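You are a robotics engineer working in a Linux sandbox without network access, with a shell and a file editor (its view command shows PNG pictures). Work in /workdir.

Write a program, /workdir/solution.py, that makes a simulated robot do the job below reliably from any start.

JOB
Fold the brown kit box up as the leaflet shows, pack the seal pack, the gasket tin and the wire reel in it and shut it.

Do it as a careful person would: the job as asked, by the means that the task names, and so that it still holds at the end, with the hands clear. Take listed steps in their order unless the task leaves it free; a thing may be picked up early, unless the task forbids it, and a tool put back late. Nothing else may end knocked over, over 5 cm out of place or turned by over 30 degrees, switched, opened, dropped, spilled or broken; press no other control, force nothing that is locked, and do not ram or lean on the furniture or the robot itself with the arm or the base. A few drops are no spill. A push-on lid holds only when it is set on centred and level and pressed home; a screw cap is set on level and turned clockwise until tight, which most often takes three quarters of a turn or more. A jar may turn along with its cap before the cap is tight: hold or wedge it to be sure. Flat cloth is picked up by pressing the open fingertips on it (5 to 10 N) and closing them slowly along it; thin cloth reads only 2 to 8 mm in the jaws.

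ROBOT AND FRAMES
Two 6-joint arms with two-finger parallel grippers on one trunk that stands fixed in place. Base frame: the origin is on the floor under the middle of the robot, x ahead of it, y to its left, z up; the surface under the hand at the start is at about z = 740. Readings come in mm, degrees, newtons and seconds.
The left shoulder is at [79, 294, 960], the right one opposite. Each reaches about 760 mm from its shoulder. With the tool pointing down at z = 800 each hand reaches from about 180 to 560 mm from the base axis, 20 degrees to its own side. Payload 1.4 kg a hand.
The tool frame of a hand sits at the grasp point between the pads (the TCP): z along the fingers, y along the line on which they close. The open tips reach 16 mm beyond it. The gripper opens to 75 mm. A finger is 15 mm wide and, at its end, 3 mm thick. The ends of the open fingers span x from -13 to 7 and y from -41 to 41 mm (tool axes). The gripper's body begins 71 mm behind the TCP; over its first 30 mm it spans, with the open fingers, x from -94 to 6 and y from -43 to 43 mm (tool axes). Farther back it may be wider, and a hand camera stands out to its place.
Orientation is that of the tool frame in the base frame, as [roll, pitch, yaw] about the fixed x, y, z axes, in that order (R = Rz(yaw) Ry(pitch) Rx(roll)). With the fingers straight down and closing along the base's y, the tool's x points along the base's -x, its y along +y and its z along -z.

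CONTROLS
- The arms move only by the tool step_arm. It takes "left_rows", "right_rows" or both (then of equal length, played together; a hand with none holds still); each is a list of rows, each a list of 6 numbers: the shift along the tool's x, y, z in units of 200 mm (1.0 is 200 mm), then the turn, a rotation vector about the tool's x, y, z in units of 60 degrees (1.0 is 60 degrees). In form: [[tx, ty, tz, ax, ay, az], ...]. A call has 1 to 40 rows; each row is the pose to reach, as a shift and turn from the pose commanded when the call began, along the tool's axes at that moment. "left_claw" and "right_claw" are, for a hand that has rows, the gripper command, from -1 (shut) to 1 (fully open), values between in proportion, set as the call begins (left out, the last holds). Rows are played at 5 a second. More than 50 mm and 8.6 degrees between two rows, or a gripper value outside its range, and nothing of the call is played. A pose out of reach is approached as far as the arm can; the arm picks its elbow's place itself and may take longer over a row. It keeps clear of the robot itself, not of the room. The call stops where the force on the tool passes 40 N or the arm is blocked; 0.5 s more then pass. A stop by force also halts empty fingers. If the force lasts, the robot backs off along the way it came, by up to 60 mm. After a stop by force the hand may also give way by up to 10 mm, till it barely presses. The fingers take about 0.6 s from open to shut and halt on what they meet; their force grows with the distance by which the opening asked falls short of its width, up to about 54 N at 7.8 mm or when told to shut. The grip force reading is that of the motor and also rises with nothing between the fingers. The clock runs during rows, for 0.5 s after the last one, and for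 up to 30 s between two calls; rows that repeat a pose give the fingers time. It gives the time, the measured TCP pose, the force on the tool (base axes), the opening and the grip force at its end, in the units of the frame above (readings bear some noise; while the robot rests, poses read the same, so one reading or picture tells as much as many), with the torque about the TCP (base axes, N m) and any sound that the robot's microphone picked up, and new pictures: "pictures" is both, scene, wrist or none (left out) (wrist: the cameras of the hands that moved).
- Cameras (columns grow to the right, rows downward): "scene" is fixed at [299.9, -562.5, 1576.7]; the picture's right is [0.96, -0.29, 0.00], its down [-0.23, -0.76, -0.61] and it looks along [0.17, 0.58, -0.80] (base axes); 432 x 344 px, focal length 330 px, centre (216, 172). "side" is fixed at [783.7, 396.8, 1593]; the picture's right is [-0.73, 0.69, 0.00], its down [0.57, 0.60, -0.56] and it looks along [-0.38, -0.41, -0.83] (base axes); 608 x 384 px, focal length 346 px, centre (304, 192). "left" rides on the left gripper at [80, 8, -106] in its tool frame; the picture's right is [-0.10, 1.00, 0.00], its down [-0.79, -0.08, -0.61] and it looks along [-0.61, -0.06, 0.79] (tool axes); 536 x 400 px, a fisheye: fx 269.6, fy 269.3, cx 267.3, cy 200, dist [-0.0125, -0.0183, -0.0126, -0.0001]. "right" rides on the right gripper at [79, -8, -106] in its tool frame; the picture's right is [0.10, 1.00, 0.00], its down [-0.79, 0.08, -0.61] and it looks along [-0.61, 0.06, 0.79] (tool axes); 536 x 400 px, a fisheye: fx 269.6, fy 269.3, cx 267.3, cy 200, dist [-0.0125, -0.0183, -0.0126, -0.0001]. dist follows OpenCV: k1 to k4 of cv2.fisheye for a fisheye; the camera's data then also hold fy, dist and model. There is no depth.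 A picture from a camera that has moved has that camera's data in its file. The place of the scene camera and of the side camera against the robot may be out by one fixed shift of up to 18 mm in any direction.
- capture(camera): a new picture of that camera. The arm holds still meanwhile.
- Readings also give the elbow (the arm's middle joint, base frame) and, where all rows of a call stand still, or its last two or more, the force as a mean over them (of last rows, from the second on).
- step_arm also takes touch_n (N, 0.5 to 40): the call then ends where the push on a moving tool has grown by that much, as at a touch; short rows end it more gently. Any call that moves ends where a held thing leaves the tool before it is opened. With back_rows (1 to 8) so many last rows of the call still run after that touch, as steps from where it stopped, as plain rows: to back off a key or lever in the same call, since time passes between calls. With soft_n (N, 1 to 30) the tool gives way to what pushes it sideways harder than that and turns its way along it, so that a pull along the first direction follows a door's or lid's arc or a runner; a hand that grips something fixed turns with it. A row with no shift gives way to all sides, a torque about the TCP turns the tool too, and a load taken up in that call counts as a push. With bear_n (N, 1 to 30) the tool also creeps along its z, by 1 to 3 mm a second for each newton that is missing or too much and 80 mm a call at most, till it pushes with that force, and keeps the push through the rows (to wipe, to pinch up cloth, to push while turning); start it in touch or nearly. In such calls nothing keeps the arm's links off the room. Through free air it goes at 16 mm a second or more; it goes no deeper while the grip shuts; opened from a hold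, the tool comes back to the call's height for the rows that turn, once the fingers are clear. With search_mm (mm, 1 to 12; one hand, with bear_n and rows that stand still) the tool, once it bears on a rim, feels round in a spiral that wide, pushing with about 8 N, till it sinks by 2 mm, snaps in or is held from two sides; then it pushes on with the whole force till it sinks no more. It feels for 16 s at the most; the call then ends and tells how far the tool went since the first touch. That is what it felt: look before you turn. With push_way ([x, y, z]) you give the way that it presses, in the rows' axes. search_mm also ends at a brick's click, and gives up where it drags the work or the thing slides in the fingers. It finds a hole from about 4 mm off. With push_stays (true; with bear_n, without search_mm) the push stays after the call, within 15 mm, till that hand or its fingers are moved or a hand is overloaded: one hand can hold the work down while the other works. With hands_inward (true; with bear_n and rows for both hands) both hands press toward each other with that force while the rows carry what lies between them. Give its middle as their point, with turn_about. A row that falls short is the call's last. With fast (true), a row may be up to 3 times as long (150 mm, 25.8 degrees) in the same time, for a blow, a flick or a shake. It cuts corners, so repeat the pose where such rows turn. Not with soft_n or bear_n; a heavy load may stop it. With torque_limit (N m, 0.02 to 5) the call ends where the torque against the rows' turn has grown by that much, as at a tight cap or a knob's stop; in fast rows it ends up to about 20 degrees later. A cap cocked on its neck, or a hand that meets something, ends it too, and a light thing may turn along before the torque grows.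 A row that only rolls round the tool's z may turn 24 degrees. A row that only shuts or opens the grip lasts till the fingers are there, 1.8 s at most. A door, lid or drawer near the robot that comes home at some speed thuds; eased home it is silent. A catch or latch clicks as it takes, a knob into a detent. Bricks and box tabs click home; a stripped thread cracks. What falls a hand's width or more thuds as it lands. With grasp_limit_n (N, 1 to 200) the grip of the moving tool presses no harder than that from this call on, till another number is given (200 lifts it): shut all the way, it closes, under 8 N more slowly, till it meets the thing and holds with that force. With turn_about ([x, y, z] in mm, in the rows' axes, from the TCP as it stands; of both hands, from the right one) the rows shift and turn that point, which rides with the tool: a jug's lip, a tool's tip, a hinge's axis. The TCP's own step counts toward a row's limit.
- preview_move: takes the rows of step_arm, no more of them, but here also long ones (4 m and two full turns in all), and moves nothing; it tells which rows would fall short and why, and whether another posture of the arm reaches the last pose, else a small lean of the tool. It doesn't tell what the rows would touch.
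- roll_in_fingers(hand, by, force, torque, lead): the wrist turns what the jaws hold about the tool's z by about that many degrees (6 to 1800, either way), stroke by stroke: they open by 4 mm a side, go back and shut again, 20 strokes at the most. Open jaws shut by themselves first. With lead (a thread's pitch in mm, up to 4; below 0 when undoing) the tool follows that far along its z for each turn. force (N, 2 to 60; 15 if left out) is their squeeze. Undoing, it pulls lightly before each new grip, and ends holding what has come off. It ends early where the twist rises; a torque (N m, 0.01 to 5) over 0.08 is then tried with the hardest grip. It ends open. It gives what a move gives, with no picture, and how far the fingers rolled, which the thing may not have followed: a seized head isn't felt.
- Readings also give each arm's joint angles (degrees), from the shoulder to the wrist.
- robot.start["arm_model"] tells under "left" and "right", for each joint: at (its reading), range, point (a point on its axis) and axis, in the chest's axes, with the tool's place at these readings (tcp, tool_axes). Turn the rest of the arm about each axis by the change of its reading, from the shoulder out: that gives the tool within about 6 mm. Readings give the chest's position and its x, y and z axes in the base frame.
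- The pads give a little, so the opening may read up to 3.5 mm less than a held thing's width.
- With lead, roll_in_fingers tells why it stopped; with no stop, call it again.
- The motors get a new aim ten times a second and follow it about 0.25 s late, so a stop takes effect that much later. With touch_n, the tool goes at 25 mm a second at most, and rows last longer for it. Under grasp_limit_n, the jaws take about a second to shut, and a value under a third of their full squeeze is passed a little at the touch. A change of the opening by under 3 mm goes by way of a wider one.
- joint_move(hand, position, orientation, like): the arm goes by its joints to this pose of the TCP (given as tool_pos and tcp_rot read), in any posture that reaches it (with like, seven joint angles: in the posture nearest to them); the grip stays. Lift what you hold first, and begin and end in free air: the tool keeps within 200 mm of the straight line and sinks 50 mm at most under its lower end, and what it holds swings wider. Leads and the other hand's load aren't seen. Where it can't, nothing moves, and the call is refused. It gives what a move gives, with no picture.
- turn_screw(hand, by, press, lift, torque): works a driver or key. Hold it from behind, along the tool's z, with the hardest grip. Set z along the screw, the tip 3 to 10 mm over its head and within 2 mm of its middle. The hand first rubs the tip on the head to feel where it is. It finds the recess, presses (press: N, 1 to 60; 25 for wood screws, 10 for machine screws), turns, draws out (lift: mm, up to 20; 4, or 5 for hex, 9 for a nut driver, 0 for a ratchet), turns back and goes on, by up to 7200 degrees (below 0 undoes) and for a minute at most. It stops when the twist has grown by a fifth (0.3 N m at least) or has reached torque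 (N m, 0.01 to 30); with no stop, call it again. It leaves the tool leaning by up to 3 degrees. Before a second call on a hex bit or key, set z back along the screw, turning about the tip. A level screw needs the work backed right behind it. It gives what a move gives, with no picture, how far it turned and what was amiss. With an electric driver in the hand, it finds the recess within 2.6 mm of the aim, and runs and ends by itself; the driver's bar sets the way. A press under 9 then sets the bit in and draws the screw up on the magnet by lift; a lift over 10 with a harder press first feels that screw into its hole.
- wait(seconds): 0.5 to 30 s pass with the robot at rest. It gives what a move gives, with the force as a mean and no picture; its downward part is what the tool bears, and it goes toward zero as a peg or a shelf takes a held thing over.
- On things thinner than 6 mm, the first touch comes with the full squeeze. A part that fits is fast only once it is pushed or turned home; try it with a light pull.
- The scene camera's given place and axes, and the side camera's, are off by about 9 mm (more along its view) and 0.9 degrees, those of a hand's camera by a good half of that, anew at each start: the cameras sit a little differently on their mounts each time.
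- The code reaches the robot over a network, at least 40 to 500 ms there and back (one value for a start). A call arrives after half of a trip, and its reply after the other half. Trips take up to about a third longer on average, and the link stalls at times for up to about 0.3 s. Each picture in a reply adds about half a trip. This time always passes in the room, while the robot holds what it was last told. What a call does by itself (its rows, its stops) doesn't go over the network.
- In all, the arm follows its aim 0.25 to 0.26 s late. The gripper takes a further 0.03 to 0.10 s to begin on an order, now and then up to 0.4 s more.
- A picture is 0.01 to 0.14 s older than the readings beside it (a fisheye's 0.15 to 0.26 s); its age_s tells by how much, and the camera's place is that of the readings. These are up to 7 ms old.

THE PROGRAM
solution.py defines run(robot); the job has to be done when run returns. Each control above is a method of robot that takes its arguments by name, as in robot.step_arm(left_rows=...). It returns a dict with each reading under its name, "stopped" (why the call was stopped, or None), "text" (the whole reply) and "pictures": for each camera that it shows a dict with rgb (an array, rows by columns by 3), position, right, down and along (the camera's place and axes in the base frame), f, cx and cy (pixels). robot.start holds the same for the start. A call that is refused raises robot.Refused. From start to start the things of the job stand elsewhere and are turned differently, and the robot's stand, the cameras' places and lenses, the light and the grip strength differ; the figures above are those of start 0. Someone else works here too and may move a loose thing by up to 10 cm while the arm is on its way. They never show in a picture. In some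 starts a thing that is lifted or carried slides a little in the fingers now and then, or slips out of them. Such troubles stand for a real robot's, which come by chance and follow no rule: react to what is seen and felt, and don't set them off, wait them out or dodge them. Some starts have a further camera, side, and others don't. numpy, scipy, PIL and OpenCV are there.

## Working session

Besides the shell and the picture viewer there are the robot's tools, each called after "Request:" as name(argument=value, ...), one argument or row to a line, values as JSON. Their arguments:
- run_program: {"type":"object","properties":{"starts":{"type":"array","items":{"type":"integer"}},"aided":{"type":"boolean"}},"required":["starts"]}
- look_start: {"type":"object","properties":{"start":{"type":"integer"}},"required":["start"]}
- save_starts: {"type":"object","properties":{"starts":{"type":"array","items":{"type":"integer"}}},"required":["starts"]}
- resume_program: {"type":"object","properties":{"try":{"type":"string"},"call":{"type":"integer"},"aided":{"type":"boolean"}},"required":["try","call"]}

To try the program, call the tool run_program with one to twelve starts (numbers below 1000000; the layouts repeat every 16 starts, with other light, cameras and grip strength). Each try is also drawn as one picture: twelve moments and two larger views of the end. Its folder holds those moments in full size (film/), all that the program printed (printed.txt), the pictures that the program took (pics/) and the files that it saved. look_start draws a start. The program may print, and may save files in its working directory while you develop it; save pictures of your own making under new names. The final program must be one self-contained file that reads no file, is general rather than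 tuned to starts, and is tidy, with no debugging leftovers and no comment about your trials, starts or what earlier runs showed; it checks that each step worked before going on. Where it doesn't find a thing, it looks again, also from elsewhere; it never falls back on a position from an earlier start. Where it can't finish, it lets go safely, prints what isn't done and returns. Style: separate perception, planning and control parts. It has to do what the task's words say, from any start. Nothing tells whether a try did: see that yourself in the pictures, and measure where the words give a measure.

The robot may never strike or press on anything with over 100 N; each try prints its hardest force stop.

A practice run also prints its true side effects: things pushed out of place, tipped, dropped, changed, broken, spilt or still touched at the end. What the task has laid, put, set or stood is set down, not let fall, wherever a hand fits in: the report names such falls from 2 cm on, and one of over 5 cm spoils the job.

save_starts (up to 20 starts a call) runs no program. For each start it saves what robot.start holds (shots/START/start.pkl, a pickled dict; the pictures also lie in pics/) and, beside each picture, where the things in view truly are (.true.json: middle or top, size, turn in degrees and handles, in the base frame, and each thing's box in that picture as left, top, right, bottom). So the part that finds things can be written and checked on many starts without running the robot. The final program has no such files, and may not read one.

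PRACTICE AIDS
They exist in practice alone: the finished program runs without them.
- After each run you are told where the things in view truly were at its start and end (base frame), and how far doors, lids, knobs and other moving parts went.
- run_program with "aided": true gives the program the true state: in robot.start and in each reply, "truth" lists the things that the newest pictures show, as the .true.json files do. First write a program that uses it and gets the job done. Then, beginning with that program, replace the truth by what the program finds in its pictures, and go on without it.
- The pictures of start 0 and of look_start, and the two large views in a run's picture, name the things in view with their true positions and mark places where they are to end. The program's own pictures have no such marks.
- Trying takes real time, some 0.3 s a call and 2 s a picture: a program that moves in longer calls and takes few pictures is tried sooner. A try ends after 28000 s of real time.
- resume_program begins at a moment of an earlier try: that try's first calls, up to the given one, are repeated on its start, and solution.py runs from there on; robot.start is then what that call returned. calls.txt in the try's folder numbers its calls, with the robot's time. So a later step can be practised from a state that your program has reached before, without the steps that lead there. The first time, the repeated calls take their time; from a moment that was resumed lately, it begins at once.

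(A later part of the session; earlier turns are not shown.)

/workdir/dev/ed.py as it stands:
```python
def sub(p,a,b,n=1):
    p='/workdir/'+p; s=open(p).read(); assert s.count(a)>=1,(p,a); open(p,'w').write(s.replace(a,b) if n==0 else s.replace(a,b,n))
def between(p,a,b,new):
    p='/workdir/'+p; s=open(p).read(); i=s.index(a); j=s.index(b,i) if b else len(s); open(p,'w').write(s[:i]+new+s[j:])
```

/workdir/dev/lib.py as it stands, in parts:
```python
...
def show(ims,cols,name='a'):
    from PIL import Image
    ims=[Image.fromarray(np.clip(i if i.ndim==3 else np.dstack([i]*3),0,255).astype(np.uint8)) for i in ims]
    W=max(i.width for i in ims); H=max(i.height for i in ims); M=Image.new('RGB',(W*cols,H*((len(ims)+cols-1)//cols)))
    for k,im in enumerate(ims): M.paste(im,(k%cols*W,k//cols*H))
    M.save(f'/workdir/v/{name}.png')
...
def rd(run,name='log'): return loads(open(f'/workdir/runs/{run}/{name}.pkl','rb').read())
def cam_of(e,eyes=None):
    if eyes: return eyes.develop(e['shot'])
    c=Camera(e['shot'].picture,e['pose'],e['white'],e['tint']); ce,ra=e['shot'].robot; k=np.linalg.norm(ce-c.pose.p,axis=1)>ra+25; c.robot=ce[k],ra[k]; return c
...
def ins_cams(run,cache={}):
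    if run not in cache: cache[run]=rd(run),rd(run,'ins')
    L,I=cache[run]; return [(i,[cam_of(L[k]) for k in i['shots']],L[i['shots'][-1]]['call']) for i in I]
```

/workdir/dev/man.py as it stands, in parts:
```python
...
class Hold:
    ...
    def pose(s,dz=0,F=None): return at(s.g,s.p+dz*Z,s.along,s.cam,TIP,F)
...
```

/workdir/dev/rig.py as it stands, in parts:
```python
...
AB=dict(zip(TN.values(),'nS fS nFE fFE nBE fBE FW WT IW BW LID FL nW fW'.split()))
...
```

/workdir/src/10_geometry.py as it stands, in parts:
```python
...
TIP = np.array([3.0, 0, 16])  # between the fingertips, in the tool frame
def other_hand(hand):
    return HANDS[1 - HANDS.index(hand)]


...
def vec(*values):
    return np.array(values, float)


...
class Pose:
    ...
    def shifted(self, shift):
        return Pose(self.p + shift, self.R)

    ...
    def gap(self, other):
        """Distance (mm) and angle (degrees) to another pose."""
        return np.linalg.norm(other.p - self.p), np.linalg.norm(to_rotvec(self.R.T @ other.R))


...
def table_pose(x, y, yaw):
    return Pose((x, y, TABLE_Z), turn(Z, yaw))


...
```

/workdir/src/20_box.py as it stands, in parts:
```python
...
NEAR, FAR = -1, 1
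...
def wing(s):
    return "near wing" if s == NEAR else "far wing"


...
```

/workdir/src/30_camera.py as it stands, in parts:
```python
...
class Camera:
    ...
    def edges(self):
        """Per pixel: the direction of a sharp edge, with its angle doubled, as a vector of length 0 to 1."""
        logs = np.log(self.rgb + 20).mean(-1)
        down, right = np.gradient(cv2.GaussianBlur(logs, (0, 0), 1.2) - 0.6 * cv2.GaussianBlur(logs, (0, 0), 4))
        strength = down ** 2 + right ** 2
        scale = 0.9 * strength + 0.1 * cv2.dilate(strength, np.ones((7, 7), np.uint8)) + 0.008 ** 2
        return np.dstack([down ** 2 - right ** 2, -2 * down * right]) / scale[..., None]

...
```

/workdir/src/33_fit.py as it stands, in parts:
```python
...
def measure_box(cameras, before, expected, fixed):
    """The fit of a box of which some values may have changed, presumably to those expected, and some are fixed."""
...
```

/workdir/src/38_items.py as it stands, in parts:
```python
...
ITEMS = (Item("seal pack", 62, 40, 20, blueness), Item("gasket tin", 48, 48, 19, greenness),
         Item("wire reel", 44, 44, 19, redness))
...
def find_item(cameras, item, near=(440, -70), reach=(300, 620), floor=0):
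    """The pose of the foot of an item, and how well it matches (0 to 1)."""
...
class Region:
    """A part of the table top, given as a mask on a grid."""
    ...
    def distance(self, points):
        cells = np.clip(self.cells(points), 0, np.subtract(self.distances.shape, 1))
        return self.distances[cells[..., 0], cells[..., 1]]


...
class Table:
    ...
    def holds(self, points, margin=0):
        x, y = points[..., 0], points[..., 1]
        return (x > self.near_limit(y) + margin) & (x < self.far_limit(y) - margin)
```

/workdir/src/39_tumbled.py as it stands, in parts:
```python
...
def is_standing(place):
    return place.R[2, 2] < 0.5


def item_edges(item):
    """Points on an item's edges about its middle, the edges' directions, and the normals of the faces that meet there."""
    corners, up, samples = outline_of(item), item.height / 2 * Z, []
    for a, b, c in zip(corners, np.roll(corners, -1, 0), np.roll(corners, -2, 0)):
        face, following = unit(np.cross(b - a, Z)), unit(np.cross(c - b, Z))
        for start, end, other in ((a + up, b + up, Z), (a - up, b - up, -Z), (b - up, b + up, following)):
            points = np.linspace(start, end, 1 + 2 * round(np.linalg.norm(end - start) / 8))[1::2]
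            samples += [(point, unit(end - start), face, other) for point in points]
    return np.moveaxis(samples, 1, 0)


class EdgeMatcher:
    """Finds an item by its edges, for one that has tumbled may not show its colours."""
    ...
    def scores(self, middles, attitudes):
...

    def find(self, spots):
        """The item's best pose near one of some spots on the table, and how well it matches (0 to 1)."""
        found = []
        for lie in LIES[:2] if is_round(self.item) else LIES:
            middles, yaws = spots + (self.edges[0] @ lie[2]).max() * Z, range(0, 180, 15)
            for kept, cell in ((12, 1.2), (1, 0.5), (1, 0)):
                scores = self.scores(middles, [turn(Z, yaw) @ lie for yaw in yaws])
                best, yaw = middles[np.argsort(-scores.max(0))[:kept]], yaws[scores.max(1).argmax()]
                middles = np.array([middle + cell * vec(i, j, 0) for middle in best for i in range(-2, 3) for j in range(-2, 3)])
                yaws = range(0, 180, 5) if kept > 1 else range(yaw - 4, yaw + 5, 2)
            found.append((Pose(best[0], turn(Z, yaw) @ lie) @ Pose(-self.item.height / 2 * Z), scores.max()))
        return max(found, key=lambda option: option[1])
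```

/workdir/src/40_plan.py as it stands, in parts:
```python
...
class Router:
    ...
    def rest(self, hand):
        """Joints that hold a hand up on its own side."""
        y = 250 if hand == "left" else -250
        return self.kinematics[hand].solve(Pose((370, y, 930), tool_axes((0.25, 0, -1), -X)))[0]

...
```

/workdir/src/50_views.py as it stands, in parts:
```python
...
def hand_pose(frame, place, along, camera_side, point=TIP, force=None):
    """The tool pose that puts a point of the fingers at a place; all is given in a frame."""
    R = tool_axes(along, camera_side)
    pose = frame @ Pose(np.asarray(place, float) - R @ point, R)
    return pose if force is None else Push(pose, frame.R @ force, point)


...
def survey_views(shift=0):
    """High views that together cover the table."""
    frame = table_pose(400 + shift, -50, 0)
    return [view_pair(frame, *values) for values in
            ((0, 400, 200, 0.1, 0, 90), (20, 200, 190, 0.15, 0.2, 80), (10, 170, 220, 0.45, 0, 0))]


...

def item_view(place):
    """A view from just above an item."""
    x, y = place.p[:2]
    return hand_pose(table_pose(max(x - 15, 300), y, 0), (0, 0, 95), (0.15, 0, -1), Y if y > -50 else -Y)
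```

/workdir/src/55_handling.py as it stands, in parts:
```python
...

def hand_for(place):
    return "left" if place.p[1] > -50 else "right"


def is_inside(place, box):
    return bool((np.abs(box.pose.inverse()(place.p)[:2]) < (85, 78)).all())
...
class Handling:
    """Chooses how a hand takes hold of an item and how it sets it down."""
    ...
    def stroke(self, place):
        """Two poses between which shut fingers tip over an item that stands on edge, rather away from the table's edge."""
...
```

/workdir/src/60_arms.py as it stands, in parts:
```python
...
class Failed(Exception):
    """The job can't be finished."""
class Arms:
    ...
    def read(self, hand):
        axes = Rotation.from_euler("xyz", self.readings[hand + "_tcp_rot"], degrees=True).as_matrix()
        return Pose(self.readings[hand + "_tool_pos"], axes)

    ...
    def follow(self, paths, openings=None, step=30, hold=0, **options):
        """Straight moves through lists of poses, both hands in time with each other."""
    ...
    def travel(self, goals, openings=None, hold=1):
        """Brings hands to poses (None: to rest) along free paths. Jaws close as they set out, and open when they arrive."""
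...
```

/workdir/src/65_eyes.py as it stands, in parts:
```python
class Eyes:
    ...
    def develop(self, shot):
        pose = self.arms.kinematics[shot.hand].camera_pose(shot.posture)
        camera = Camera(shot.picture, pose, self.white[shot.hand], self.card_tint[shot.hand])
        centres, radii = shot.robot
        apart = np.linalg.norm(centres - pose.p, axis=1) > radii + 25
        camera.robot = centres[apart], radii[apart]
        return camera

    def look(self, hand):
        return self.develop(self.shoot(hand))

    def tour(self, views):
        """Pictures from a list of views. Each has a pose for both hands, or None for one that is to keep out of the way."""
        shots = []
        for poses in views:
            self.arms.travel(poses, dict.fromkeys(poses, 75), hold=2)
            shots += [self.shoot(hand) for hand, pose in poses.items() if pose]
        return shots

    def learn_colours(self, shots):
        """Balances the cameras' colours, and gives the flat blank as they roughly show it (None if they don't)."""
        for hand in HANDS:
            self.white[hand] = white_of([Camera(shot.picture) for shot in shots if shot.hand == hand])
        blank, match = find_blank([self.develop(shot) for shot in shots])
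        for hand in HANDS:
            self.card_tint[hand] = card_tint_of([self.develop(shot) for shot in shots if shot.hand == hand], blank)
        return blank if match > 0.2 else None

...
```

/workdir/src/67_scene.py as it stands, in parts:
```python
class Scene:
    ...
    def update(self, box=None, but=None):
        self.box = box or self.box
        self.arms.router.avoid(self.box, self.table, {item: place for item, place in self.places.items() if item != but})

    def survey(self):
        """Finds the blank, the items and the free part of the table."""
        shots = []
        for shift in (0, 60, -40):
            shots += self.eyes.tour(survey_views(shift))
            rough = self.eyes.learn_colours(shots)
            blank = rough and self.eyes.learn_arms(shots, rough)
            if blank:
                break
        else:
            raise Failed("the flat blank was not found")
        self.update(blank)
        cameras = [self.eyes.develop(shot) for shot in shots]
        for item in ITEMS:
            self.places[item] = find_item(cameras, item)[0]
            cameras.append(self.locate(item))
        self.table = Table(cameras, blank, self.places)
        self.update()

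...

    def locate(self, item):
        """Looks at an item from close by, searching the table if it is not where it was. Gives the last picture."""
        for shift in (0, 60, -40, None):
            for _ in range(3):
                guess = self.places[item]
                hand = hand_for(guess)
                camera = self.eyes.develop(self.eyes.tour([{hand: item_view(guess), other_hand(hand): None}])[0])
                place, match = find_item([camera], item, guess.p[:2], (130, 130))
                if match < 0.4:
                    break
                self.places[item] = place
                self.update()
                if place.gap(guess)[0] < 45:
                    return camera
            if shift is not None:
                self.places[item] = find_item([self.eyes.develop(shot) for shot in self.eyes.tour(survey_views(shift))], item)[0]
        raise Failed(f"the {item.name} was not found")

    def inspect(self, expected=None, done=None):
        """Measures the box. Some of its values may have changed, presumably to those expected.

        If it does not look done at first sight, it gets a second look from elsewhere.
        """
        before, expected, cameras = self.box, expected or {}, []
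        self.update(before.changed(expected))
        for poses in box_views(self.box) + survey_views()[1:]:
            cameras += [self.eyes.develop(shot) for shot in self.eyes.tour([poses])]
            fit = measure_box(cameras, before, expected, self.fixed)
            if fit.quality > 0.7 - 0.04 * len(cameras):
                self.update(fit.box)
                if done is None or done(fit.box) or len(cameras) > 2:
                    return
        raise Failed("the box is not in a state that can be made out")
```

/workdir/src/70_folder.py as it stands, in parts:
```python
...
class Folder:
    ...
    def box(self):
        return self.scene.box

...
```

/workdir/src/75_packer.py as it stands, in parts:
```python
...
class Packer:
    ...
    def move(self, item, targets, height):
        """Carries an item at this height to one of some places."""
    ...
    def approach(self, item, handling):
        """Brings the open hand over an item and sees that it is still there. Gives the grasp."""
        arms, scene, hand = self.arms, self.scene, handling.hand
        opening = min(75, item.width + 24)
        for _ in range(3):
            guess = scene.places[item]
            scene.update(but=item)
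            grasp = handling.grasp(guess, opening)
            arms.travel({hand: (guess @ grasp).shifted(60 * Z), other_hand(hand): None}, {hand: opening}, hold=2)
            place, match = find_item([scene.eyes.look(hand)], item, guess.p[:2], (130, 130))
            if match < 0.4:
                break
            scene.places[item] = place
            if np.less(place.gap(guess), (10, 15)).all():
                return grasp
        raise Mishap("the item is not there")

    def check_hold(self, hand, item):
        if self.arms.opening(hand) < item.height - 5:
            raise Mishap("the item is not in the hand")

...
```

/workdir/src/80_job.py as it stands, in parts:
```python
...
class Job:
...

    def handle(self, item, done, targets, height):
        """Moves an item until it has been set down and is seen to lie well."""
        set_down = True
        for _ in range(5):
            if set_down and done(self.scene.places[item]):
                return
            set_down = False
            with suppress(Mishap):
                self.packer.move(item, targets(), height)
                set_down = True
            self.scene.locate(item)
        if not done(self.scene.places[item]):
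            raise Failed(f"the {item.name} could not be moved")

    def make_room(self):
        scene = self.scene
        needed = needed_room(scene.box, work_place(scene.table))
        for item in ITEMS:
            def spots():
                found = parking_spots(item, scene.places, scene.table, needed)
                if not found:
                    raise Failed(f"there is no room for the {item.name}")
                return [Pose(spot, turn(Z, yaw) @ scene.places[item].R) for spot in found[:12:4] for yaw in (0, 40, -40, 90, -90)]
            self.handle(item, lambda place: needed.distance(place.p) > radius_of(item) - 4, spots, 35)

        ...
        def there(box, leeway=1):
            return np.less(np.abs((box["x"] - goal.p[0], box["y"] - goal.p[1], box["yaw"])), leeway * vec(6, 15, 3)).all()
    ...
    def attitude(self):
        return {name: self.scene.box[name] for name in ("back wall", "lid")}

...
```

```bash
cd /workdir; cat > /tmp/p.py <<'E'
exec(open('/workdir/dev/ed.py').read())
sub('src/39_tumbled.py','''def item_edges(item):''','''def free_spots(item, places, table):
    """Spots on the table where an item may have come to rest."""
    spots = Region.GRID[::2, ::2].reshape(-1, 3)
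    taken = [np.linalg.norm(spots - place.p, axis=1) < 32 for other, place in places.items() if other != item]
    return spots[table.holds(spots) & (table.clutter.distance(spots) > 8) & ~np.any(taken, 0)]


def item_edges(item):''')
sub('src/39_tumbled.py','''    def find(self, spots):
        """The item's best pose near one of some spots on the table, and how well it matches (0 to 1)."""
        found = []
''','''    def confirms(self, place):
        """Whether the item is within a few millimetres of this pose."""
        shifts = [vec(x, y, 0) for x in range(-6, 7) for y in range(-6, 7)]
        return self.scores(place(self.item.height / 2 * Z) + shifts, [place.R]).max() > 0.35

    def find(self, spots):
        """The item's best pose near one of some spots on the table, and how well it matches (0 to 1)."""
        if not len(spots):
            return None, 0
        found = []
''')
sub('src/65_eyes.py','''    def learn_colours(self''','''    def look_round(self, views):
        return [self.develop(shot) for shot in self.tour(views)]

    def learn_colours(self''')
between('src/50_views.py','def item_view(place)',None,'''def item_views(place):
    """Two views from just above an item."""
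    (x, y), hand = place.p[:2], hand_for(place)
    outwards = Y if hand == "left" else -Y
    frame = table_pose(max(x - 15, 300), y, 0)
    return [{hand: hand_pose(frame, 95 * Z + shift, (0.15, 0, -1), outwards), other_hand(hand): None}
            for shift in (0, (50 if x < 480 else -50) * X - 40 * outwards)]
''')
sub('src/55_handling.py','''def hand_for(place):
    return "left" if place.p[1] > -50 else "right"


''','')
sub('src/50_views.py','def item_views(place):','''def hand_for(place):
    return "left" if place.p[1] > -50 else "right"


def item_views(place):''')
between('src/67_scene.py','    def locate(self','    def inspect(self','''    def locate(self, item):
        """Looks at an item from close by, searching the table if it is not where it was. Gives the last pictures."""
        for guess in self.guesses(item):
            for _ in range(3):
                cameras, place, match = self.close_look(item, guess)
                if match < 0.4:
                    break
                self.places[item] = place
                self.update()
                if place.gap(guess)[0] < 45:
                    return cameras
                guess = place
        raise Failed(f"the {item.name} was not found")

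    def guesses(self, item):
        """Where an item was last, and then where views of the whole table show its colours or its edges."""
        yield self.places[item]
        for shift in (0, 60, -40):
            cameras = self.eyes.look_round(survey_views(shift))
            place, match = find_item(cameras, item)
            if match > 0.15:
                yield place
            if self.table:
                yield EdgeMatcher(cameras, item).find(free_spots(item, self.places, self.table))[0]

    def close_look(self, item, guess):
        """Pictures of the surroundings of a guess, the item's best place in them, and how well it matches there."""
        cameras = []
        for poses in item_views(guess):
            cameras += self.eyes.look_round([poses])
            found = [find_item(cameras, item, guess.p[:2], (130, 130))]
            if found[0][1] > 0.5:
                return cameras, *found[0]
        if self.table:
            spots = free_spots(item, self.places, self.table)
            found.append(EdgeMatcher(cameras, item).find(spots[np.abs(spots - guess.p).max(1) < 130]))
        return cameras, *max(found, key=lambda option: option[1])

''')
sub('src/67_scene.py','cameras.append(self.locate(item))','cameras += self.locate(item)')
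sub('src/67_scene.py','cameras += [self.eyes.develop(shot) for shot in self.eyes.tour([poses])]','cameras += self.eyes.look_round([poses])')
sub('src/75_packer.py','''            place, match = find_item([scene.eyes.look(hand)], item, guess.p[:2], (130, 130))
            if match < 0.4:
                break
''','''            cameras = [scene.eyes.look(hand)]
            place, match = find_item(cameras, item, guess.p[:2], (130, 130))
            if match < 0.4:
                if EdgeMatcher(cameras, item).confirms(guess):
                    return grasp
                break
''')
sub('src/75_packer.py','''    def check_hold(self''','''    def topple(self, item):
        """Tips over an item that has come to stand on edge."""
        arms, scene = self.arms, self.scene
        hand = hand_for(scene.places[item])
        scene.update(but=item)
        start, end = Handling(arms.router, scene.table, hand, item).stroke(scene.places[item])
        scene.update()
        arms.travel({hand: start.shifted(50 * Z), other_hand(hand): None}, {hand: 0})
        arms.follow({hand: [start, end, end.shifted(50 * Z)]}, step=8)

    def check_hold(self''')
between('src/80_job.py','    def handle(self','    def make_room','''    def handle(self, item, done, targets, height):
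        """Moves an item until it has been set down and is seen to lie well. One that falls may have struck the box."""
        scene, set_down = self.scene, True
        for rounds_left in range(7, -1, -1):
            standing = is_standing(scene.places[item])
            if not standing and done(scene.places[item]) and (set_down or not rounds_left):
                return
            if not rounds_left:
                raise Failed(f"the {item.name} could not be moved")
            try:
                set_down = False
                if standing:
                    self.packer.topple(item)
                else:
                    self.packer.move(item, targets(), height)
                    set_down = True
            except Mishap:
                scene.inspect(self.attitude())
            scene.locate(item)

''')
E
python3 /tmp/p.py; grep -n "item_view\b" src/* dev/*.py | head; cat > /tmp/q.py <<'E'
exec(open('/workdir/dev/lib.py').read())
cv2.setNumThreads(1)
# colour match for upright items in close views
import os
for run in sorted(glob.glob('/workdir/runs/072_*'))[int(sys.argv[1])::2]:
    L=rd(os.path.basename(run)); out=[]
    for e in L:
        tool=e['tool']
        if abs(tool(TIP)[2]-835)>4 or abs(abs(tool.R[1,0])-1)>.03: continue
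        c=cam_of(e); it=min(ITEMS,key=lambda i:np.linalg.norm((vec(*e['truth'][i.name]['centre'])-tool(TIP)-(15,0,0))[:2]))
        out.append('%s %.2f'%(it.name[0],find_item([c],it,tool(TIP)[:2]+(15,0),(60,60))[1]))
    print(os.path.basename(run),out,flush=True)
E
python3 /tmp/q.py 0 > /tmp/q0.txt & python3 /tmp/q.py 1; wait; cat /tmp/q0.txt
```

```text
dev/e.py:24:            S.eyes.tour([{hand:item_view(Pose(p)),other_hand(hand):None}]); t=r.truth[item.name]; p=T(vec(*t['centre']))
dev/e_drop.py:24:            S.eyes.tour([{hand:item_view(Pose(p)),other_hand(hand):None}]); t=r.truth[item.name]; p=T(vec(*t['centre']))
dev/e_flip.py:16:            for d in ((0,0,0),(50,-40*np.sign(p[1]),0)): S.eyes.tour([{hand:item_view(Pose(p+d)),other_hand(hand):None}])
072_start24 ['s 0.83', 'g 0.83', 'w 0.77', 's 0.83', 'g 0.77', 's 0.71', 'g 0.88', 'w 0.81', 'w 0.84']
072_start31 ['s 0.85', 'g 0.80', 'w 0.81', 's 0.84', 'g 0.87', 'w 0.84']
072_start37 ['s 0.78', 'g 0.78', 'w 0.79', 's 0.84', 'g 0.76', 's 0.59', 'g 0.89', 'w 0.90']
072_start42 ['s 0.87', 'g 0.85', 'w 0.66', 'w 0.77', 's 0.86', 'g 0.88', 'w 0.85']
072_start44 ['s 0.85', 'g 0.80', 'w 0.82', 's 0.88', 'g 0.86', 'w 0.87']
072_start50 ['s 0.89', 'g 0.81', 'w 0.72', 's 0.85', 'w 0.87']
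072_start20 ['s 0.87', 'g 0.85', 'w 0.80', 'w 0.81', 's 0.86', 'g 0.82', 'w 0.89', 'w 0.84', 'w 0.83']
072_start30 ['g 0.83', 'w 0.83', 's 0.60', 'g 0.86', 's 0.51', 'g 0.90', 'w 0.83']
072_start33 ['s 0.84', 'g 0.90', 'w 0.74', 's 0.79', 's 0.66', 'g 0.90', 'w 0.91']
072_start38 ['s 0.87', 'g 0.84', 'w 0.81', 'w 0.80', 's 0.74', 'g 0.89', 'w 0.89']
072_start43 ['s 0.86', 'g 0.86', 'w 0.81', 's 0.89', 'g 0.83', 's 0.83', 'g 0.86', 'w 0.81']
072_start45 ['s 0.83', 'g 0.76', 'w 0.77', 's 0.86', 'g 0.88', 'w 0.84']
```

```bash
cd /workdir; sed -n '/^def on_panel/,/^def /p;/^def wing_grip/,/^def under_lid/p;/^def flap_grip/,/^def /p' src/52_folds.py; cat dev/dry2.py; grep -A14 "== 9 fold the wings" runs/072_start24/dev.txt; tail -12 runs/072_start24/dev.txt
```

```text
def on_panel(box, name, angles, place, along, camera_side, point=TIP):
    """A hand that rides with a panel; it is described on the flat blank."""
    return hand_pose(box.pose @ panel_pose(name, angles), place, along, camera_side, point)


def backed_off(pose, distance):
def flap_grip(box, wall, lid, flap, u):
    """A pinch on the flap at these angles of the back wall, the lid and the flap."""
    return on_panel(box, "flap", {"back wall": wall, "lid": lid, "flap": flap}, (u, -298, 1.5), (0.1, 1, 0), -X)


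def wing_grip(box, s, angle, flipped=False):
def wing_grip(box, s, angle, flipped=False):
    """A pinch on a wing from its front end. Flipped, the hand is turned over, which suits the end of the far wing's fold."""
    lean, camera_side = (40, s) if flipped else (10 if s == NEAR else np.interp(angle, (0, 30, 75), (-14, -8, 10)), -s)
    return on_panel(box, wing(s), {**box.values, wing(s): angle}, (s * (110 if flipped else 112), -245 if flipped else -248, 1.5),
                    (-s * sin(lean), cos(lean), 0), camera_side * X)


def wing_entry(box, s, angle, flipped):
    """The jaws round a wing where it rests, already turned for a pinch at another angle."""
    grip, resting = wing_grip(box, s, angle, flipped), wing_grip(box, s, box[wing(s)], flipped)
    return grip.shifted(resting(TIP) - grip(TIP) - s * 10 * sin(angle - box[wing(s)]) * box.pose.R[:, 0])


def under_lid(box, v, z, force=None, lean=0.15):
exec(open('/workdir/dev/dry.py').read())
def dry_from(run,state='state_3',kin=None):
    j=rd(run,state)[0]; i=int(run.split('start')[1])%16
    job=dry_job(i,0,0); A=job.arms; S=job.scene
    for h in HANDS:
        src=(rd(kin[h],state)[0] if kin else j).arms.kinematics[h]; K=A.kinematics[h]; K.errors,K.mount,K.tool_in_camera=src.errors,src.mount,src.tool_in_camera
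    S.table=j.scene.table; S.places=j.scene.places; S.update(j.scene.box); A.clicks=0
    job.folder.press_tabs_=job.folder.press_tabs
    def pt(): job.folder.press_tabs_(); A.clicks=2
    job.folder.press_tabs=pt
    return job
def dry_all(job,ks=(3,4,5,6,7,8,9,10,12)):
    A=job.arms; S=job.scene; o=A.opening
    for k in ks:
        A.opening=(lambda h: min(o(h),9) if A.w[h]<=40 else o(h)) if k==7 else o
        if k==4: job.drag_to=lambda g: S.update(S.box.changed(dict(x=g.p[0],y=g.p[1],yaw=0)))
        try: job.steps()[k][1]()
        except Failed as e: print('failed',k,e)
    report()
== 9 fold the wings call 332 real 1172
  pinch right w2.1 F60
[347] t805 n2 q0.78 at 413,18,-2.5 err -9.7,-14.5,-1.5 BW=22/nan LID=27/24 nW=91/91
  pinch right w2.2 F60
[362] t844 n2 q0.83 at 412,13,-3.8 err -10.7,-14.6,-1.8 BW=13/nan LID=22/22 fW=82/82
  pinch right w2.3 F60
[377] t882 n2 q0.82 at 412,14,-4.1 err -10.3,-14.3,-1.1 BW=10/nan LID=23/22 fW=93/93
== 10 fold the flap call 377 real 1329
  pinch right w1.8 F60
[389] t908 n2 q0.81 at 413,13,-3.5 err -10.1,-14.7,-1.5 BW=4/nan LID=24/nan FL=52/53
== 11 pack the items call 389 real 1370
[402] n1 seal pack [381.  41.] true [390.  54. 753.]
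[415] n1 gasket tin [453.  39.] true [461.  54. 752.]
  # 420 ['stopped in row 5 (right hand): the held thing left the tool; the commanded pose is now the measured one']
  MISHAP ('stopped in row 5 (right hand): the held thing left the tool; the commanded pose is now the measured one',) ['play:1546', 'follow:1474', 'move:2030', 'handle:2121']
  # 420 ['stopped in row 5 (right hand): the held thing left the tool; the commanded pose is now the measured one']
  MISHAP ('stopped in row 5 (right hand): the held thing left the tool; the commanded pose is now the measured one',) ['play:1546', 'follow:1474', 'move:2030', 'handle:2121']
  # 421 ['stopped in row 14 (right hand): the force on the tool changed by as much as was asked; the commanded pose now ']
  MISHAP ("stopped in row 14 (right hand): the force on the tool changed by as much as was asked; the commanded pose now lies on the row's line, as far along as the tool got",) ['play:1546', 'follow:1474', 'let_go:2067', 'move:2038']
  anchor right [2.4 0.8] [2.4 0.8] False
  anchor left [0.9 0.2] [1.  0.3] False
[428] n1 wire reel [ 418. -498.] true [ 439. -485.  749.]
[441] n1 wire reel [424. -23.] true [435. -10. 752.]
[444] t1037 n2 q0.80 at 413,15,-3.3 err -10.0,-13.3,-1.3 BW=4/6 LID=24/nan
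== 12 shut the lid call 444 real 1524
[470] t1094 n2 q0.64 at 408,16,-3.6 err -9.5,-15.5,-1.6 BW=88/88 LID=87/95 FL=73/85 fBE=86/90
== end 13 call 470 clock 1094 real 1620
```

```bash
cd /workdir; for f in runs/07[0-4]_*/dev.txt; do grep -B1 -E "== 1[23] shut" $f | head -1 | sed "s|^|$(dirname $f | cut -c6-) |"; done | cut -c1-150; grep -l "\-244.6" runs/074*/dev.txt; cat > /tmp/q.py <<'E'
exec(open('/workdir/dev/lib.py').read())
cv2.setNumThreads(1)
import os
for run in sorted(glob.glob('/workdir/runs/07[24]_*'))[int(sys.argv[1])::2]:
    run=os.path.basename(run); I=ins_cams(run,{})
    ks=[k for k,(i,c,n) in enumerate(I) if i['expected'].get('lid')==94]
    k=ks[0]-1 if ks else -1
    i,c,n=I[k]; b=i['before']; ex={n:b[n] for n in ('back wall','lid','flap',wing(NEAR),wing(FAR))}
    f=measure_box(c[:2],b,ex,i['fixed'])
    print(run,'q%.2f'%f.quality,' '.join('%s %.0f>%.0f/%.0f'%(AB[n],b[n],f.box[n],i['truth'].get(n,np.nan)) for n in ex),flush=True)
E
python3 /tmp/q.py 0 > /tmp/q0.txt & python3 /tmp/q.py 1; wait; cat /tmp/q0.txt
```

```text
070_start18 [398] t989 n2 q0.80 at 419,17,-4.2 err -0.8,-11.0,-2.2 BW=5/7 LID=23/nan nBE=84/88
070_start23 [422] t1037 n2 q0.76 at 427,27,-1.5 err -3.2,-6.3,-1.5 BW=6/7 LID=22/nan
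070_start25 [433] t1019 n2 q0.78 at 417,23,-4.2 err -5.7,-2.8,-1.2 BW=5/7 LID=24/nan nBE=83/88
070_start28 [411] t1024 n2 q0.80 at 414,34,-2.3 err -9.7,1.8,-0.3 BW=7/8 LID=22/nan
070_start29 [526] t1198 n2 q0.77 at 410,39,-3.6 err -18.2,4.1,0.4 BW=5/7 LID=23/nan nBE=83/87
070_start32 [417] t1053 n2 q0.73 at 469,41,-6.4 err -9.9,2.9,0.6 BW=8/8 LID=19/20
070_start35 [418] t1077 n2 q0.76 at 421,22,-1.0 err -3.8,-7.9,-1.0 BW=5/7 LID=24/nan nBE=84/88
072_start20 [425] t911 n2 q0.75 at 415,14,-5.4 err -9.5,-17.7,-3.4 WT=80/76 BW=6/6 LID=22/nan
072_start24 [444] t1037 n2 q0.80 at 413,15,-3.3 err -10.0,-13.3,-1.3 BW=4/6 LID=24/nan
072_start30 [485] t1157 n2 q0.74 at 416,32,0.7 err 3.2,3.5,0.7 BW=7/7 LID=21/nan
072_start31 [366] t859 n2 q0.75 at 411,17,-4.0 err -3.1,3.4,-0.0 BW=5/7 LID=24/nan nBE=83/87
072_start33 [423] t1056 n2 q0.76 at 455,13,-2.6 err -7.8,-8.3,-0.6 BW=6/7 LID=22/nan
072_start37 [548] t1148 n2 q0.75 at 456,22,-7.3 err -2.4,-4.7,-1.3 BW=7/7 LID=21/nan
072_start38 [400] t886 n2 q0.77 at 412,32,-1.7 err -7.9,13.8,1.3 BW=7/7 LID=20/nan
072_start42 [426] t983 n2 q0.80 at 466,-5,-2.9 err -1.2,1.9,0.1 BW=6/7 LID=21/nan
072_start43 [503] t1041 n2 q0.78 at 411,22,-4.0 err -1.2,-3.9,-1.0 BW=5/6 LID=23/nan
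072_start44 [382] t879 n2 q0.75 at 423,30,-1.0 err -9.9,1.5,0.0 BW=7/7 LID=21/nan
072_start45 [389] t1008 n2 q0.78 at 420,35,-2.4 err -19.2,4.8,0.6 BW=7/8 LID=21/nan
072_start50 [409] t911 n2 q0.80 at 410,9,-5.5 err -0.9,-5.9,-1.5 BW=7/7 LID=21/nan
074_start64 [701] t1535 n2 q0.78 at 461,16,-7.1 err -7.3,2.3,-0.1 BW=7/7 LID=20/nan
074_start66 [646] t1419 n2 q0.78 at 425,25,-0.9 err -0.3,-8.6,-1.9 BW=3/2 LID=5/6
074_start67 [735] t1567 n2 q0.73 at 418,39,-8.7 err -4.9,-8.3,-0.7 BW=2/2 LID=6/6 fW=92/52
074_start70 [595] t1476 n2 q0.77 at 416,31,0.5 err -6.8,12.8,1.5 BW=2/2 LID=8/8
074_start72 [652] t1410 n2 q0.78 at 448,14,2.5 err -11.5,-11.8,-1.5 BW=4/3 LID=17/18 fBE=86/77
074_start73 [630] t1483 n2 q0.74 at 397,16,-12.6 err -9.1,-4.1,-1.6 BW=2/3 LID=7/6 fW=93/40
074_start74 [663] t1554 n2 q0.79 at 550,42,-29.1 err 0.1,3.2,-0.1 BW=2/2 LID=6/6
runs/074_start67/dev.txt
072_start24 q0.80 BW 4>4/6 LID 24>24/22 FL 52>52/53 nW 91>90/91 fW 93>93/93
072_start31 q0.74 BW 5>5/7 LID 25>24/22 FL 53>53/53 nW 91>91/91 fW 93>92/93
072_start37 q0.75 BW 7>8/7 LID 21>20/21 FL 53>56/53 nW 92>91/92 fW 93>93/93
072_start42 q0.80 BW 6>6/7 LID 21>21/20 FL 53>53/53 nW 91>90/92 fW 93>92/93
072_start44 q0.75 BW 7>7/7 LID 21>21/21 FL 53>53/53 nW 92>92/91 fW 93>92/94
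072_start50 q0.79 BW 6>7/7 LID 22>21/21 FL 53>53/53 nW 93>93/92 fW 90>90/91
074_start64 q0.78 BW 7>7/7 LID 20>20/20 FL 54>53/54 nW 93>92/92 fW 93>93/93
074_start66 q0.78 BW 3>3/2 LID 5>5/6 FL 52>52/53 nW 92>92/92 fW 93>94/92
074_start68 q0.77 BW 5>5/6 LID 23>24/21 FL 53>52/53 nW 90>90/91 fW 91>91/93
074_start70 q0.78 BW 3>2/2 LID 7>8/8 FL 53>53/52 nW 92>92/91 fW 92>93/92
074_start72 q0.78 BW 0>4/3 LID 18>17/18 FL 52>51/53 nW 92>92/92 fW 93>94/92
074_start74 q0.79 BW 0>2/2 LID -0>7/6 FL 51>49/51 nW 90>90/92 fW 93>92/91
072_start20 q0.75 BW 5>6/6 LID 23>22/22 FL 53>54/53 nW 93>92/91 fW 92>92/94
072_start30 q0.74 BW 7>7/7 LID 21>21/21 FL 53>53/53 nW 86>87/85 fW 91>91/93
072_start33 q0.76 BW 6>6/7 LID 23>22/22 FL 53>53/53 nW 90>90/89 fW 92>92/93
072_start38 q0.77 BW 7>7/7 LID 21>20/20 FL 54>53/53 nW 92>92/91 fW 93>93/93
072_start43 q0.78 BW 5>5/6 LID 23>23/21 FL 52>52/53 nW 89>89/89 fW 92>91/92
072_start45 q0.78 BW 7>7/8 LID 21>21/21 FL 54>54/54 nW 93>92/92 fW 91>91/92
074_start63 q0.74 BW 8>8/9 LID 19>19/18 FL 54>54/54 nW 92>92/92 fW 91>92/92
074_start65 q0.78 BW 6>6/7 LID 23>23/22 FL 52>52/52 nW 91>91/91 fW 92>93/93
074_start67 q0.74 BW 1>2/2 LID -1>6/6 FL 50>50/51 nW 91>73/91 fW 92>52/52
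074_start69 q0.79 BW 6>6/6 LID 22>22/21 FL 53>53/53 nW 92>92/92 fW 92>93/93
074_start71 q0.28 BW 9>2/0 LID 19>15/-0 FL 55>127/53 nW 93>121/92 fW 92>94/90
074_start73 q0.76 BW 1>2/3 LID 8>7/6 FL 53>52/52 nW 91>73/92 fW 93>41/40
```

```bash
cd /workdir; for s in 66 67 70 73; do echo "--- $s"; grep -A12 -E "== 1[23] shut" runs/074_start$s/dev.txt | cut -c1-170; done; sed -n '/== 11/,/== 12/p' runs/074_start67/dev.txt | cut -c1-170 | tail -42
```

```text
--- 66
== 13 shut the lid call 646 real 1927
  # 647 ['the right forearm leant on something, up to 6 N']
  GAP 647 right [11.5  0.6]
  # 648 ['the right forearm leant on something, up to 7 N']
  # 649 ['the right forearm leant on something, up to 8 N']
[672] t1477 n2 q0.65 at 424,31,-1.6 err 1.2,-12.3,-2.6 BW=86/88 LID=89/95 FL=86/85 nBE=85/91 fBE=85/91
== end 14 call 672 clock 1477 real 2006
--- 67
== 13 shut the lid call 735 real 2112
[765] t1630 n4 q0.57 at 430,45,-7.1 err -6.5,-10.6,-1.1 BW=89/90 LID=88/89 FL=56/91 nS=93/89 nBE=86/90 fBE=84/93 fW=92/-19
== end 14 call 765 clock 1630 real 2237
--- 70
== 13 shut the lid call 595 real 2015
[622] t1542 n2 q0.66 at 416,37,-0.1 err -6.9,10.0,0.9 BW=87/88 LID=87/95 FL=72/85 nBE=85/90 fBE=86/90
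== end 14 call 622 clock 1542 real 2106
--- 73
== 13 shut the lid call 630 real 1941
[660] t1553 n4 q0.58 at 400,32,-13.1 err -10.4,-5.8,-1.1 BW=89/90 LID=88/89 FL=45/91 nBE=85/91 nW=89/92 fBE=84/92 fW=93/-19
== end 14 call 660 clock 1553 real 2039
[503] t1120 n2 q0.75 at 419,29,-3.3 err -6.2,-7.5,-1.3 BW=6/7 LID=22/nan
LANDED seal pack [-32.9  24.9  13. ] tilt 0 fresh True
[508] n1 seal pack [389.  55.] true [393.  63. 753.]
[523] n1 seal pack [260. 300.] true [258. 303. 750.]
[538] t1192 n2 q0.76 at 419,29,-3.3 err -6.1,-7.2,-1.3 BW=6/7 LID=22/nan
LANDED seal pack [-31.9  24.9  13. ] tilt 0 fresh True
[543] n1 seal pack [390.  54.] true [394.  62. 753.]
[557] t1226 n2 q0.76 at 419,29,-3.3 err -6.3,-7.2,-1.3 BW=6/7 LID=22/22
LANDED gasket tin [34.  30.2 12. ] tilt 0 fresh True
[562] n1 gasket tin [456.  56.] true [460.  65. 752.]
[575] n1 gasket tin [474. 317.] true [471. 325. 749.]
[589] t1282 n2 q0.76 at 419,29,-3.3 err -6.4,-7.4,-1.3 BW=6/7 LID=22/22
LANDED gasket tin [36.9 32.3 12. ] tilt 0 fresh True
[594] n1 gasket tin [459.  58.] true [463.  67. 752.]
[607] n1 gasket tin [475. 316.] true [472. 324. 749.]
[621] t1338 n2 q0.75 at 419,29,-3.3 err -5.9,-7.3,-1.3 BW=6/7 LID=22/22
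LANDED gasket tin [36.9 32.3 12. ] tilt 0 fresh True
[626] n1 gasket tin [459.  58.] true [463.  67. 752.]
  # 632 ['heard: thud', 'stopped in row 8 (right hand): the held thing left the tool; the commanded pose is now the measured one']
  MISHAP ('stopped in row 8 (right hand): the held thing left the tool; the commanded pose is now the measured one',) ['play:1555', 'travel:1506', 'travel:2343', 'move:20
  MISHAP ('the item is not in the hand',) ['check_hold:2067', 'let_go:2076', 'move:2046', 'experiment:2401']
  anchor left [1.7 0.8] [1.8 0.8] False
  anchor right [3.3 0.5] [1.6 0.4] False
[641] t1372 n2 q0.77 at 418,27,-3.4 err -6.6,-8.5,-1.4 BW=7/nan LID=22/22
LANDED wire reel [ -74.9 -548.9    9. ] tilt 180 fresh True
[646] n1 wire reel [ 317. -521.] true [ 331. -510.  749.]
[659] n1 wire reel [ 248. -570.] true [ 260. -562.  750.]
[673] t1441 n2 q0.77 at 419,27,-3.5 err -6.4,-8.7,-1.5 BW=7/7 LID=22/22
LANDED wire reel [ 13.3 -37.6  12. ] tilt 180 fresh True
[678] n1 wire reel [432. -11.] true [437.  -2. 752.]
  # 684 ['left hand out of reach, approached as far as the arm can: row 7 (row 7: the arm would meet the other arm; shor']
  MISHAP ('out of reach',) ['play:1555', 'travel:1506', 'travel:2343', 'move:2040']
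  # 686 ['stopped in row 7 (left hand): the force on the tool changed by as much as was asked; the commanded pose now li']
  MISHAP ("stopped in row 7 (left hand): the force on the tool changed by as much as was asked; the commanded pose now lies on the row's line, as far along as the tool go
  anchor left [4.8 0.6] [4.  0.5] False
  anchor right [0.5 0.5] [1.2 0.5] False
[704] n8 wire reel [ 451. -221.] true [ 460. -212.  752.]
  MISHAP ('the item is not in the hand',) ['check_hold:2067', 'move:2036', 'experiment:2401', '<lambda>:2418']
[714] t1525 n2 q0.76 at 417,39,-8.5 err -5.7,-8.3,-0.5 BW=1/0 LID=-1/-0 fW=92/51
LANDED wire reel [  34.4 -244.6   12. ] tilt 180 fresh True
[719] n1 wire reel [ 414. -209.] true [ 423. -200.  752.]
== 12 pack the items call 719 real 2070
```

```bash
cd /workdir; grep -c "leant" runs/0[67]*/dev.txt | grep -v ":0"; grep -h "leant" runs/07*/dev.txt | cut -c1-120 | head -30; sed -n '/== 11/,/== 13/p' runs/074_start66/dev.txt | cut -c1-170 | tail -22; sed -n 640,652p runs/074_start66/calls.txt | cut -c1-200; ls runs/074_start66/film
```

```text
runs/061_start6/dev.txt:3
runs/068_start18/dev.txt:3
runs/072_start20/dev.txt:1
runs/074_start66/dev.txt:3
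  # 441 ['the right forearm leant on something, up to 4 N']
  # 647 ['the right forearm leant on something, up to 6 N']
  # 648 ['the right forearm leant on something, up to 7 N']
  # 649 ['the right forearm leant on something, up to 8 N']
  MISHAP ('out of reach',) ['play:1555', 'travel:1506', 'travel:2343', 'move:2040']
  # 561 ['stopped in row 12 (left hand): the force on the tool changed by as much as was asked; the commanded pose now l']
  MISHAP ("stopped in row 12 (left hand): the force on the tool changed by as much as was asked; the commanded pose now lies on the row's line, as far along as the tool g
  anchor left [5.1 0.6] [3.  0.3] False
  anchor right [0.9 0. ] [0.8 0. ] False
[579] n8 wire reel [ 393. -176.] true [ 401. -166.  752.]
[593] t1317 n2 q0.82 at 425,24,-1.2 err 0.0,-9.9,-2.2 BW=1/3 LID=9/7
LANDED wire reel [ 13.3 -42.2  12. ] tilt 0 fresh True
[598] n1 wire reel [438. -21.] true [439.  -8. 752.]
  # 604 ['left hand out of reach, approached as far as the arm can: row 10 (row 10: the arm would meet the other arm; sh']
  MISHAP ('out of reach',) ['play:1555', 'travel:1506', 'travel:2343', 'move:2040']
  # 606 ['stopped in row 12 (left hand): the force on the tool changed by as much as was asked; the commanded pose now l']
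  MISHAP ("stopped in row 12 (left hand): the force on the tool changed by as much as was asked; the commanded pose now lies on the row's line, as far along as the tool g
  anchor left [3.9 0.5] [1.2 0.1] False
  anchor right [1.4 0.3] [1.3 0.3] False
[624] n8 wire reel [ 390. -173.] true [ 397. -164.  752.]
[638] t1404 n2 q0.78 at 425,24,-1.1 err -0.0,-10.2,-2.1 BW=3/2 LID=5/6
LANDED wire reel [ 13.3 -40.2  12. ] tilt 0 fresh True
[643] n1 wire reel [438. -19.] true [439.  -6. 752.]
== 12 pack the items call 643 real 1919
[646] t1419 n2 q0.78 at 425,25,-0.9 err -0.3,-8.6,-1.9 BW=3/2 LID=5/6
== 13 shut the lid call 646 real 1927
640 1410.2 s step_arm
641 1410.4 s capture
642 1412.0 s step_arm
643 1412.2 s capture
644 1418.7 s step_arm
645 1419.0 s capture
646 1419.3 s capture
647 1424.9 s step_arm
648 1428.6 s step_arm
649 1431.7 s step_arm
650 1435.1 s step_arm
651 1436.2 s step_arm
652 1437.5 s step_arm
00_0s.png
01_49s.png
02_98s.png
03_139s.png
04_233s.png
05_398s.png
06_614s.png
07_802s.png
08_971s.png
09_1079s.png
10_1296s.png
11_1477s.png
```

```bash
cd /workdir; for r in 061_start6 068_start18 072_start20; do grep -B3 -A1 "leant" runs/$r/dev.txt | cut -c1-150; echo; done; cat > /tmp/q.py <<'E'
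exec(open('/workdir/dev/lib.py').read())
from PIL import Image
ims=[]
for run in ('074_start66','068_start18','072_start20'):
    L=rd(run)
    print(run,{k:(np.round(t.get('centre',t.get('top',[0]))).tolist(),t.get('size')) for k,t in L[-1]['truth'].items() if not k.startswith('brown')})
    fs=sorted(glob.glob(f'/workdir/runs/{run}/film/*.png')); ims+= [np.array(Image.open(fs[-1]).convert('RGB'))]
show(ims,3)
E
python3 /tmp/q.py
```

```text
  GAP 479 right [11.8  2.1]
[487] t1166 n8 q0.40 at 387,12,1.7 err -9.3,15.5,1.7 BW=-3/6 LID=120/49 FL=97/52
  T18 [489] shut LID49 FL52 nW91 fW93 d [0. 0. 0.] z0 [-291.   81.] L [ 1. 91. -2.] w0 F[-1. -1. 13.] R [   1. -300.   46.] w0 F[ 0. -0. -0.]
  # 491 ['the right forearm leant on something, up to 28 N', 'stopped in row 4 (right hand): the arm was blocked; the commanded pose is now the measur
  MISHAP ('stopped in row 4 (right hand): the arm was blocked; the commanded pose is now the measured one',) ['play:1499', 'follow:1427', 'follow:2256
--
  GAP 503 right [11.3  1.9]
[505] t1222 n4 q0.58 at 391,-21,3.6 err -8.9,14.2,0.6 BW=7/6 LID=90/90 FL=99/93
  GAP 506 right [12.1  4. ]
  # 508 ['the right forearm leant on something, up to 32 N']
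  # 509 ['the right forearm leant on something, up to 5 N']
[533] t1310 n6 q0.69 at 501,118,-14.0 err -11.8,16.3,2.0 BW=7/6 LID=32/34 FL=102/102

[444] n1 wire reel [455. -23.] true [456.  -8. 752.]
[447] t1161 n2 q0.76 at 442,16,2.3 err -0.5,-10.8,-2.7 BW=7/8 LID=21/nan
== 12 shut the lid call 447 real 1977
  # 448 ['the right forearm leant on something, up to 5 N']
  GAP 448 right [9.2 1.1]
  # 449 ['the right forearm leant on something, up to 5 N']
  T15 [449] shut LID20 FL53 nW91 fW89 d [0. 0. 0.] z0 [-334.   96.] L [-2. 92.  1.] w0 F[-2.  0. 14.] R [   2. -346.   63.] w0 F[-1.  1.  1.]
  # 451 ['the right forearm leant on something, up to 9 N']
  T16 [451] stand_back_wall BW20 LID27 FL53 nW91 fW89 d [0. 1. 0.] z0 [-175.  111.] L [-2. 93.  1.] w0 F[-1.  1. 15.] R [  -1. -188.   77.] w0 F[ 1. -

  anchor right [1.4 0.5] [1.6 0.5] False
  anchor left [6.1 1.3] [3.4 0.4] False
[440] t937 n4 q0.73 at 415,4,-5.3 err -7.8,-17.8,-3.3 WT=80/76 BW=5/6 LID=22/20 FL=53/53
  # 441 ['the right forearm leant on something, up to 4 N']
[468] t997 n2 q0.65 at 412,8,-5.8 err -6.7,-19.9,-2.8 WT=80/76 IW=99/103 BW=86/88 LID=91/95 FL=80/85 nBE=85/90 fBE=86/89

074_start66 {'seal pack': ([388.0, 65.0, 753.0], [62.0, 40.0, 20.0]), 'gasket tin': ([461.0, 73.0, 752.0], [48.0, 48.0, 19.0]), 'wire reel': ([436.0, 0.0, 752.0], [44.0, 44.0, 19.0]), 'scrap tray': ([380.0, 485.0, 752.0], [120.0, 100.0, 25.0]), 'torn diaphragm': ([450.0, 625.0, 751.0], [42.0, 42.0, 23.0]), 'diaphragm': ([320.0, 625.0, 751.0], [42.0, 42.0, 23.0]), 'box leaflet': ([678.0, 8.0, 873.0], [420.0, 193.0, 265.0])}Traceback (most recent call last):
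  File "/tmp/q.py", line 5, in <module>
    L=rd(run)
  File "<string>", line 37, in rd
FileNotFoundError: [Errno 2] No such file or directory: '/workdir/runs/068_start18/log.pkl'
```

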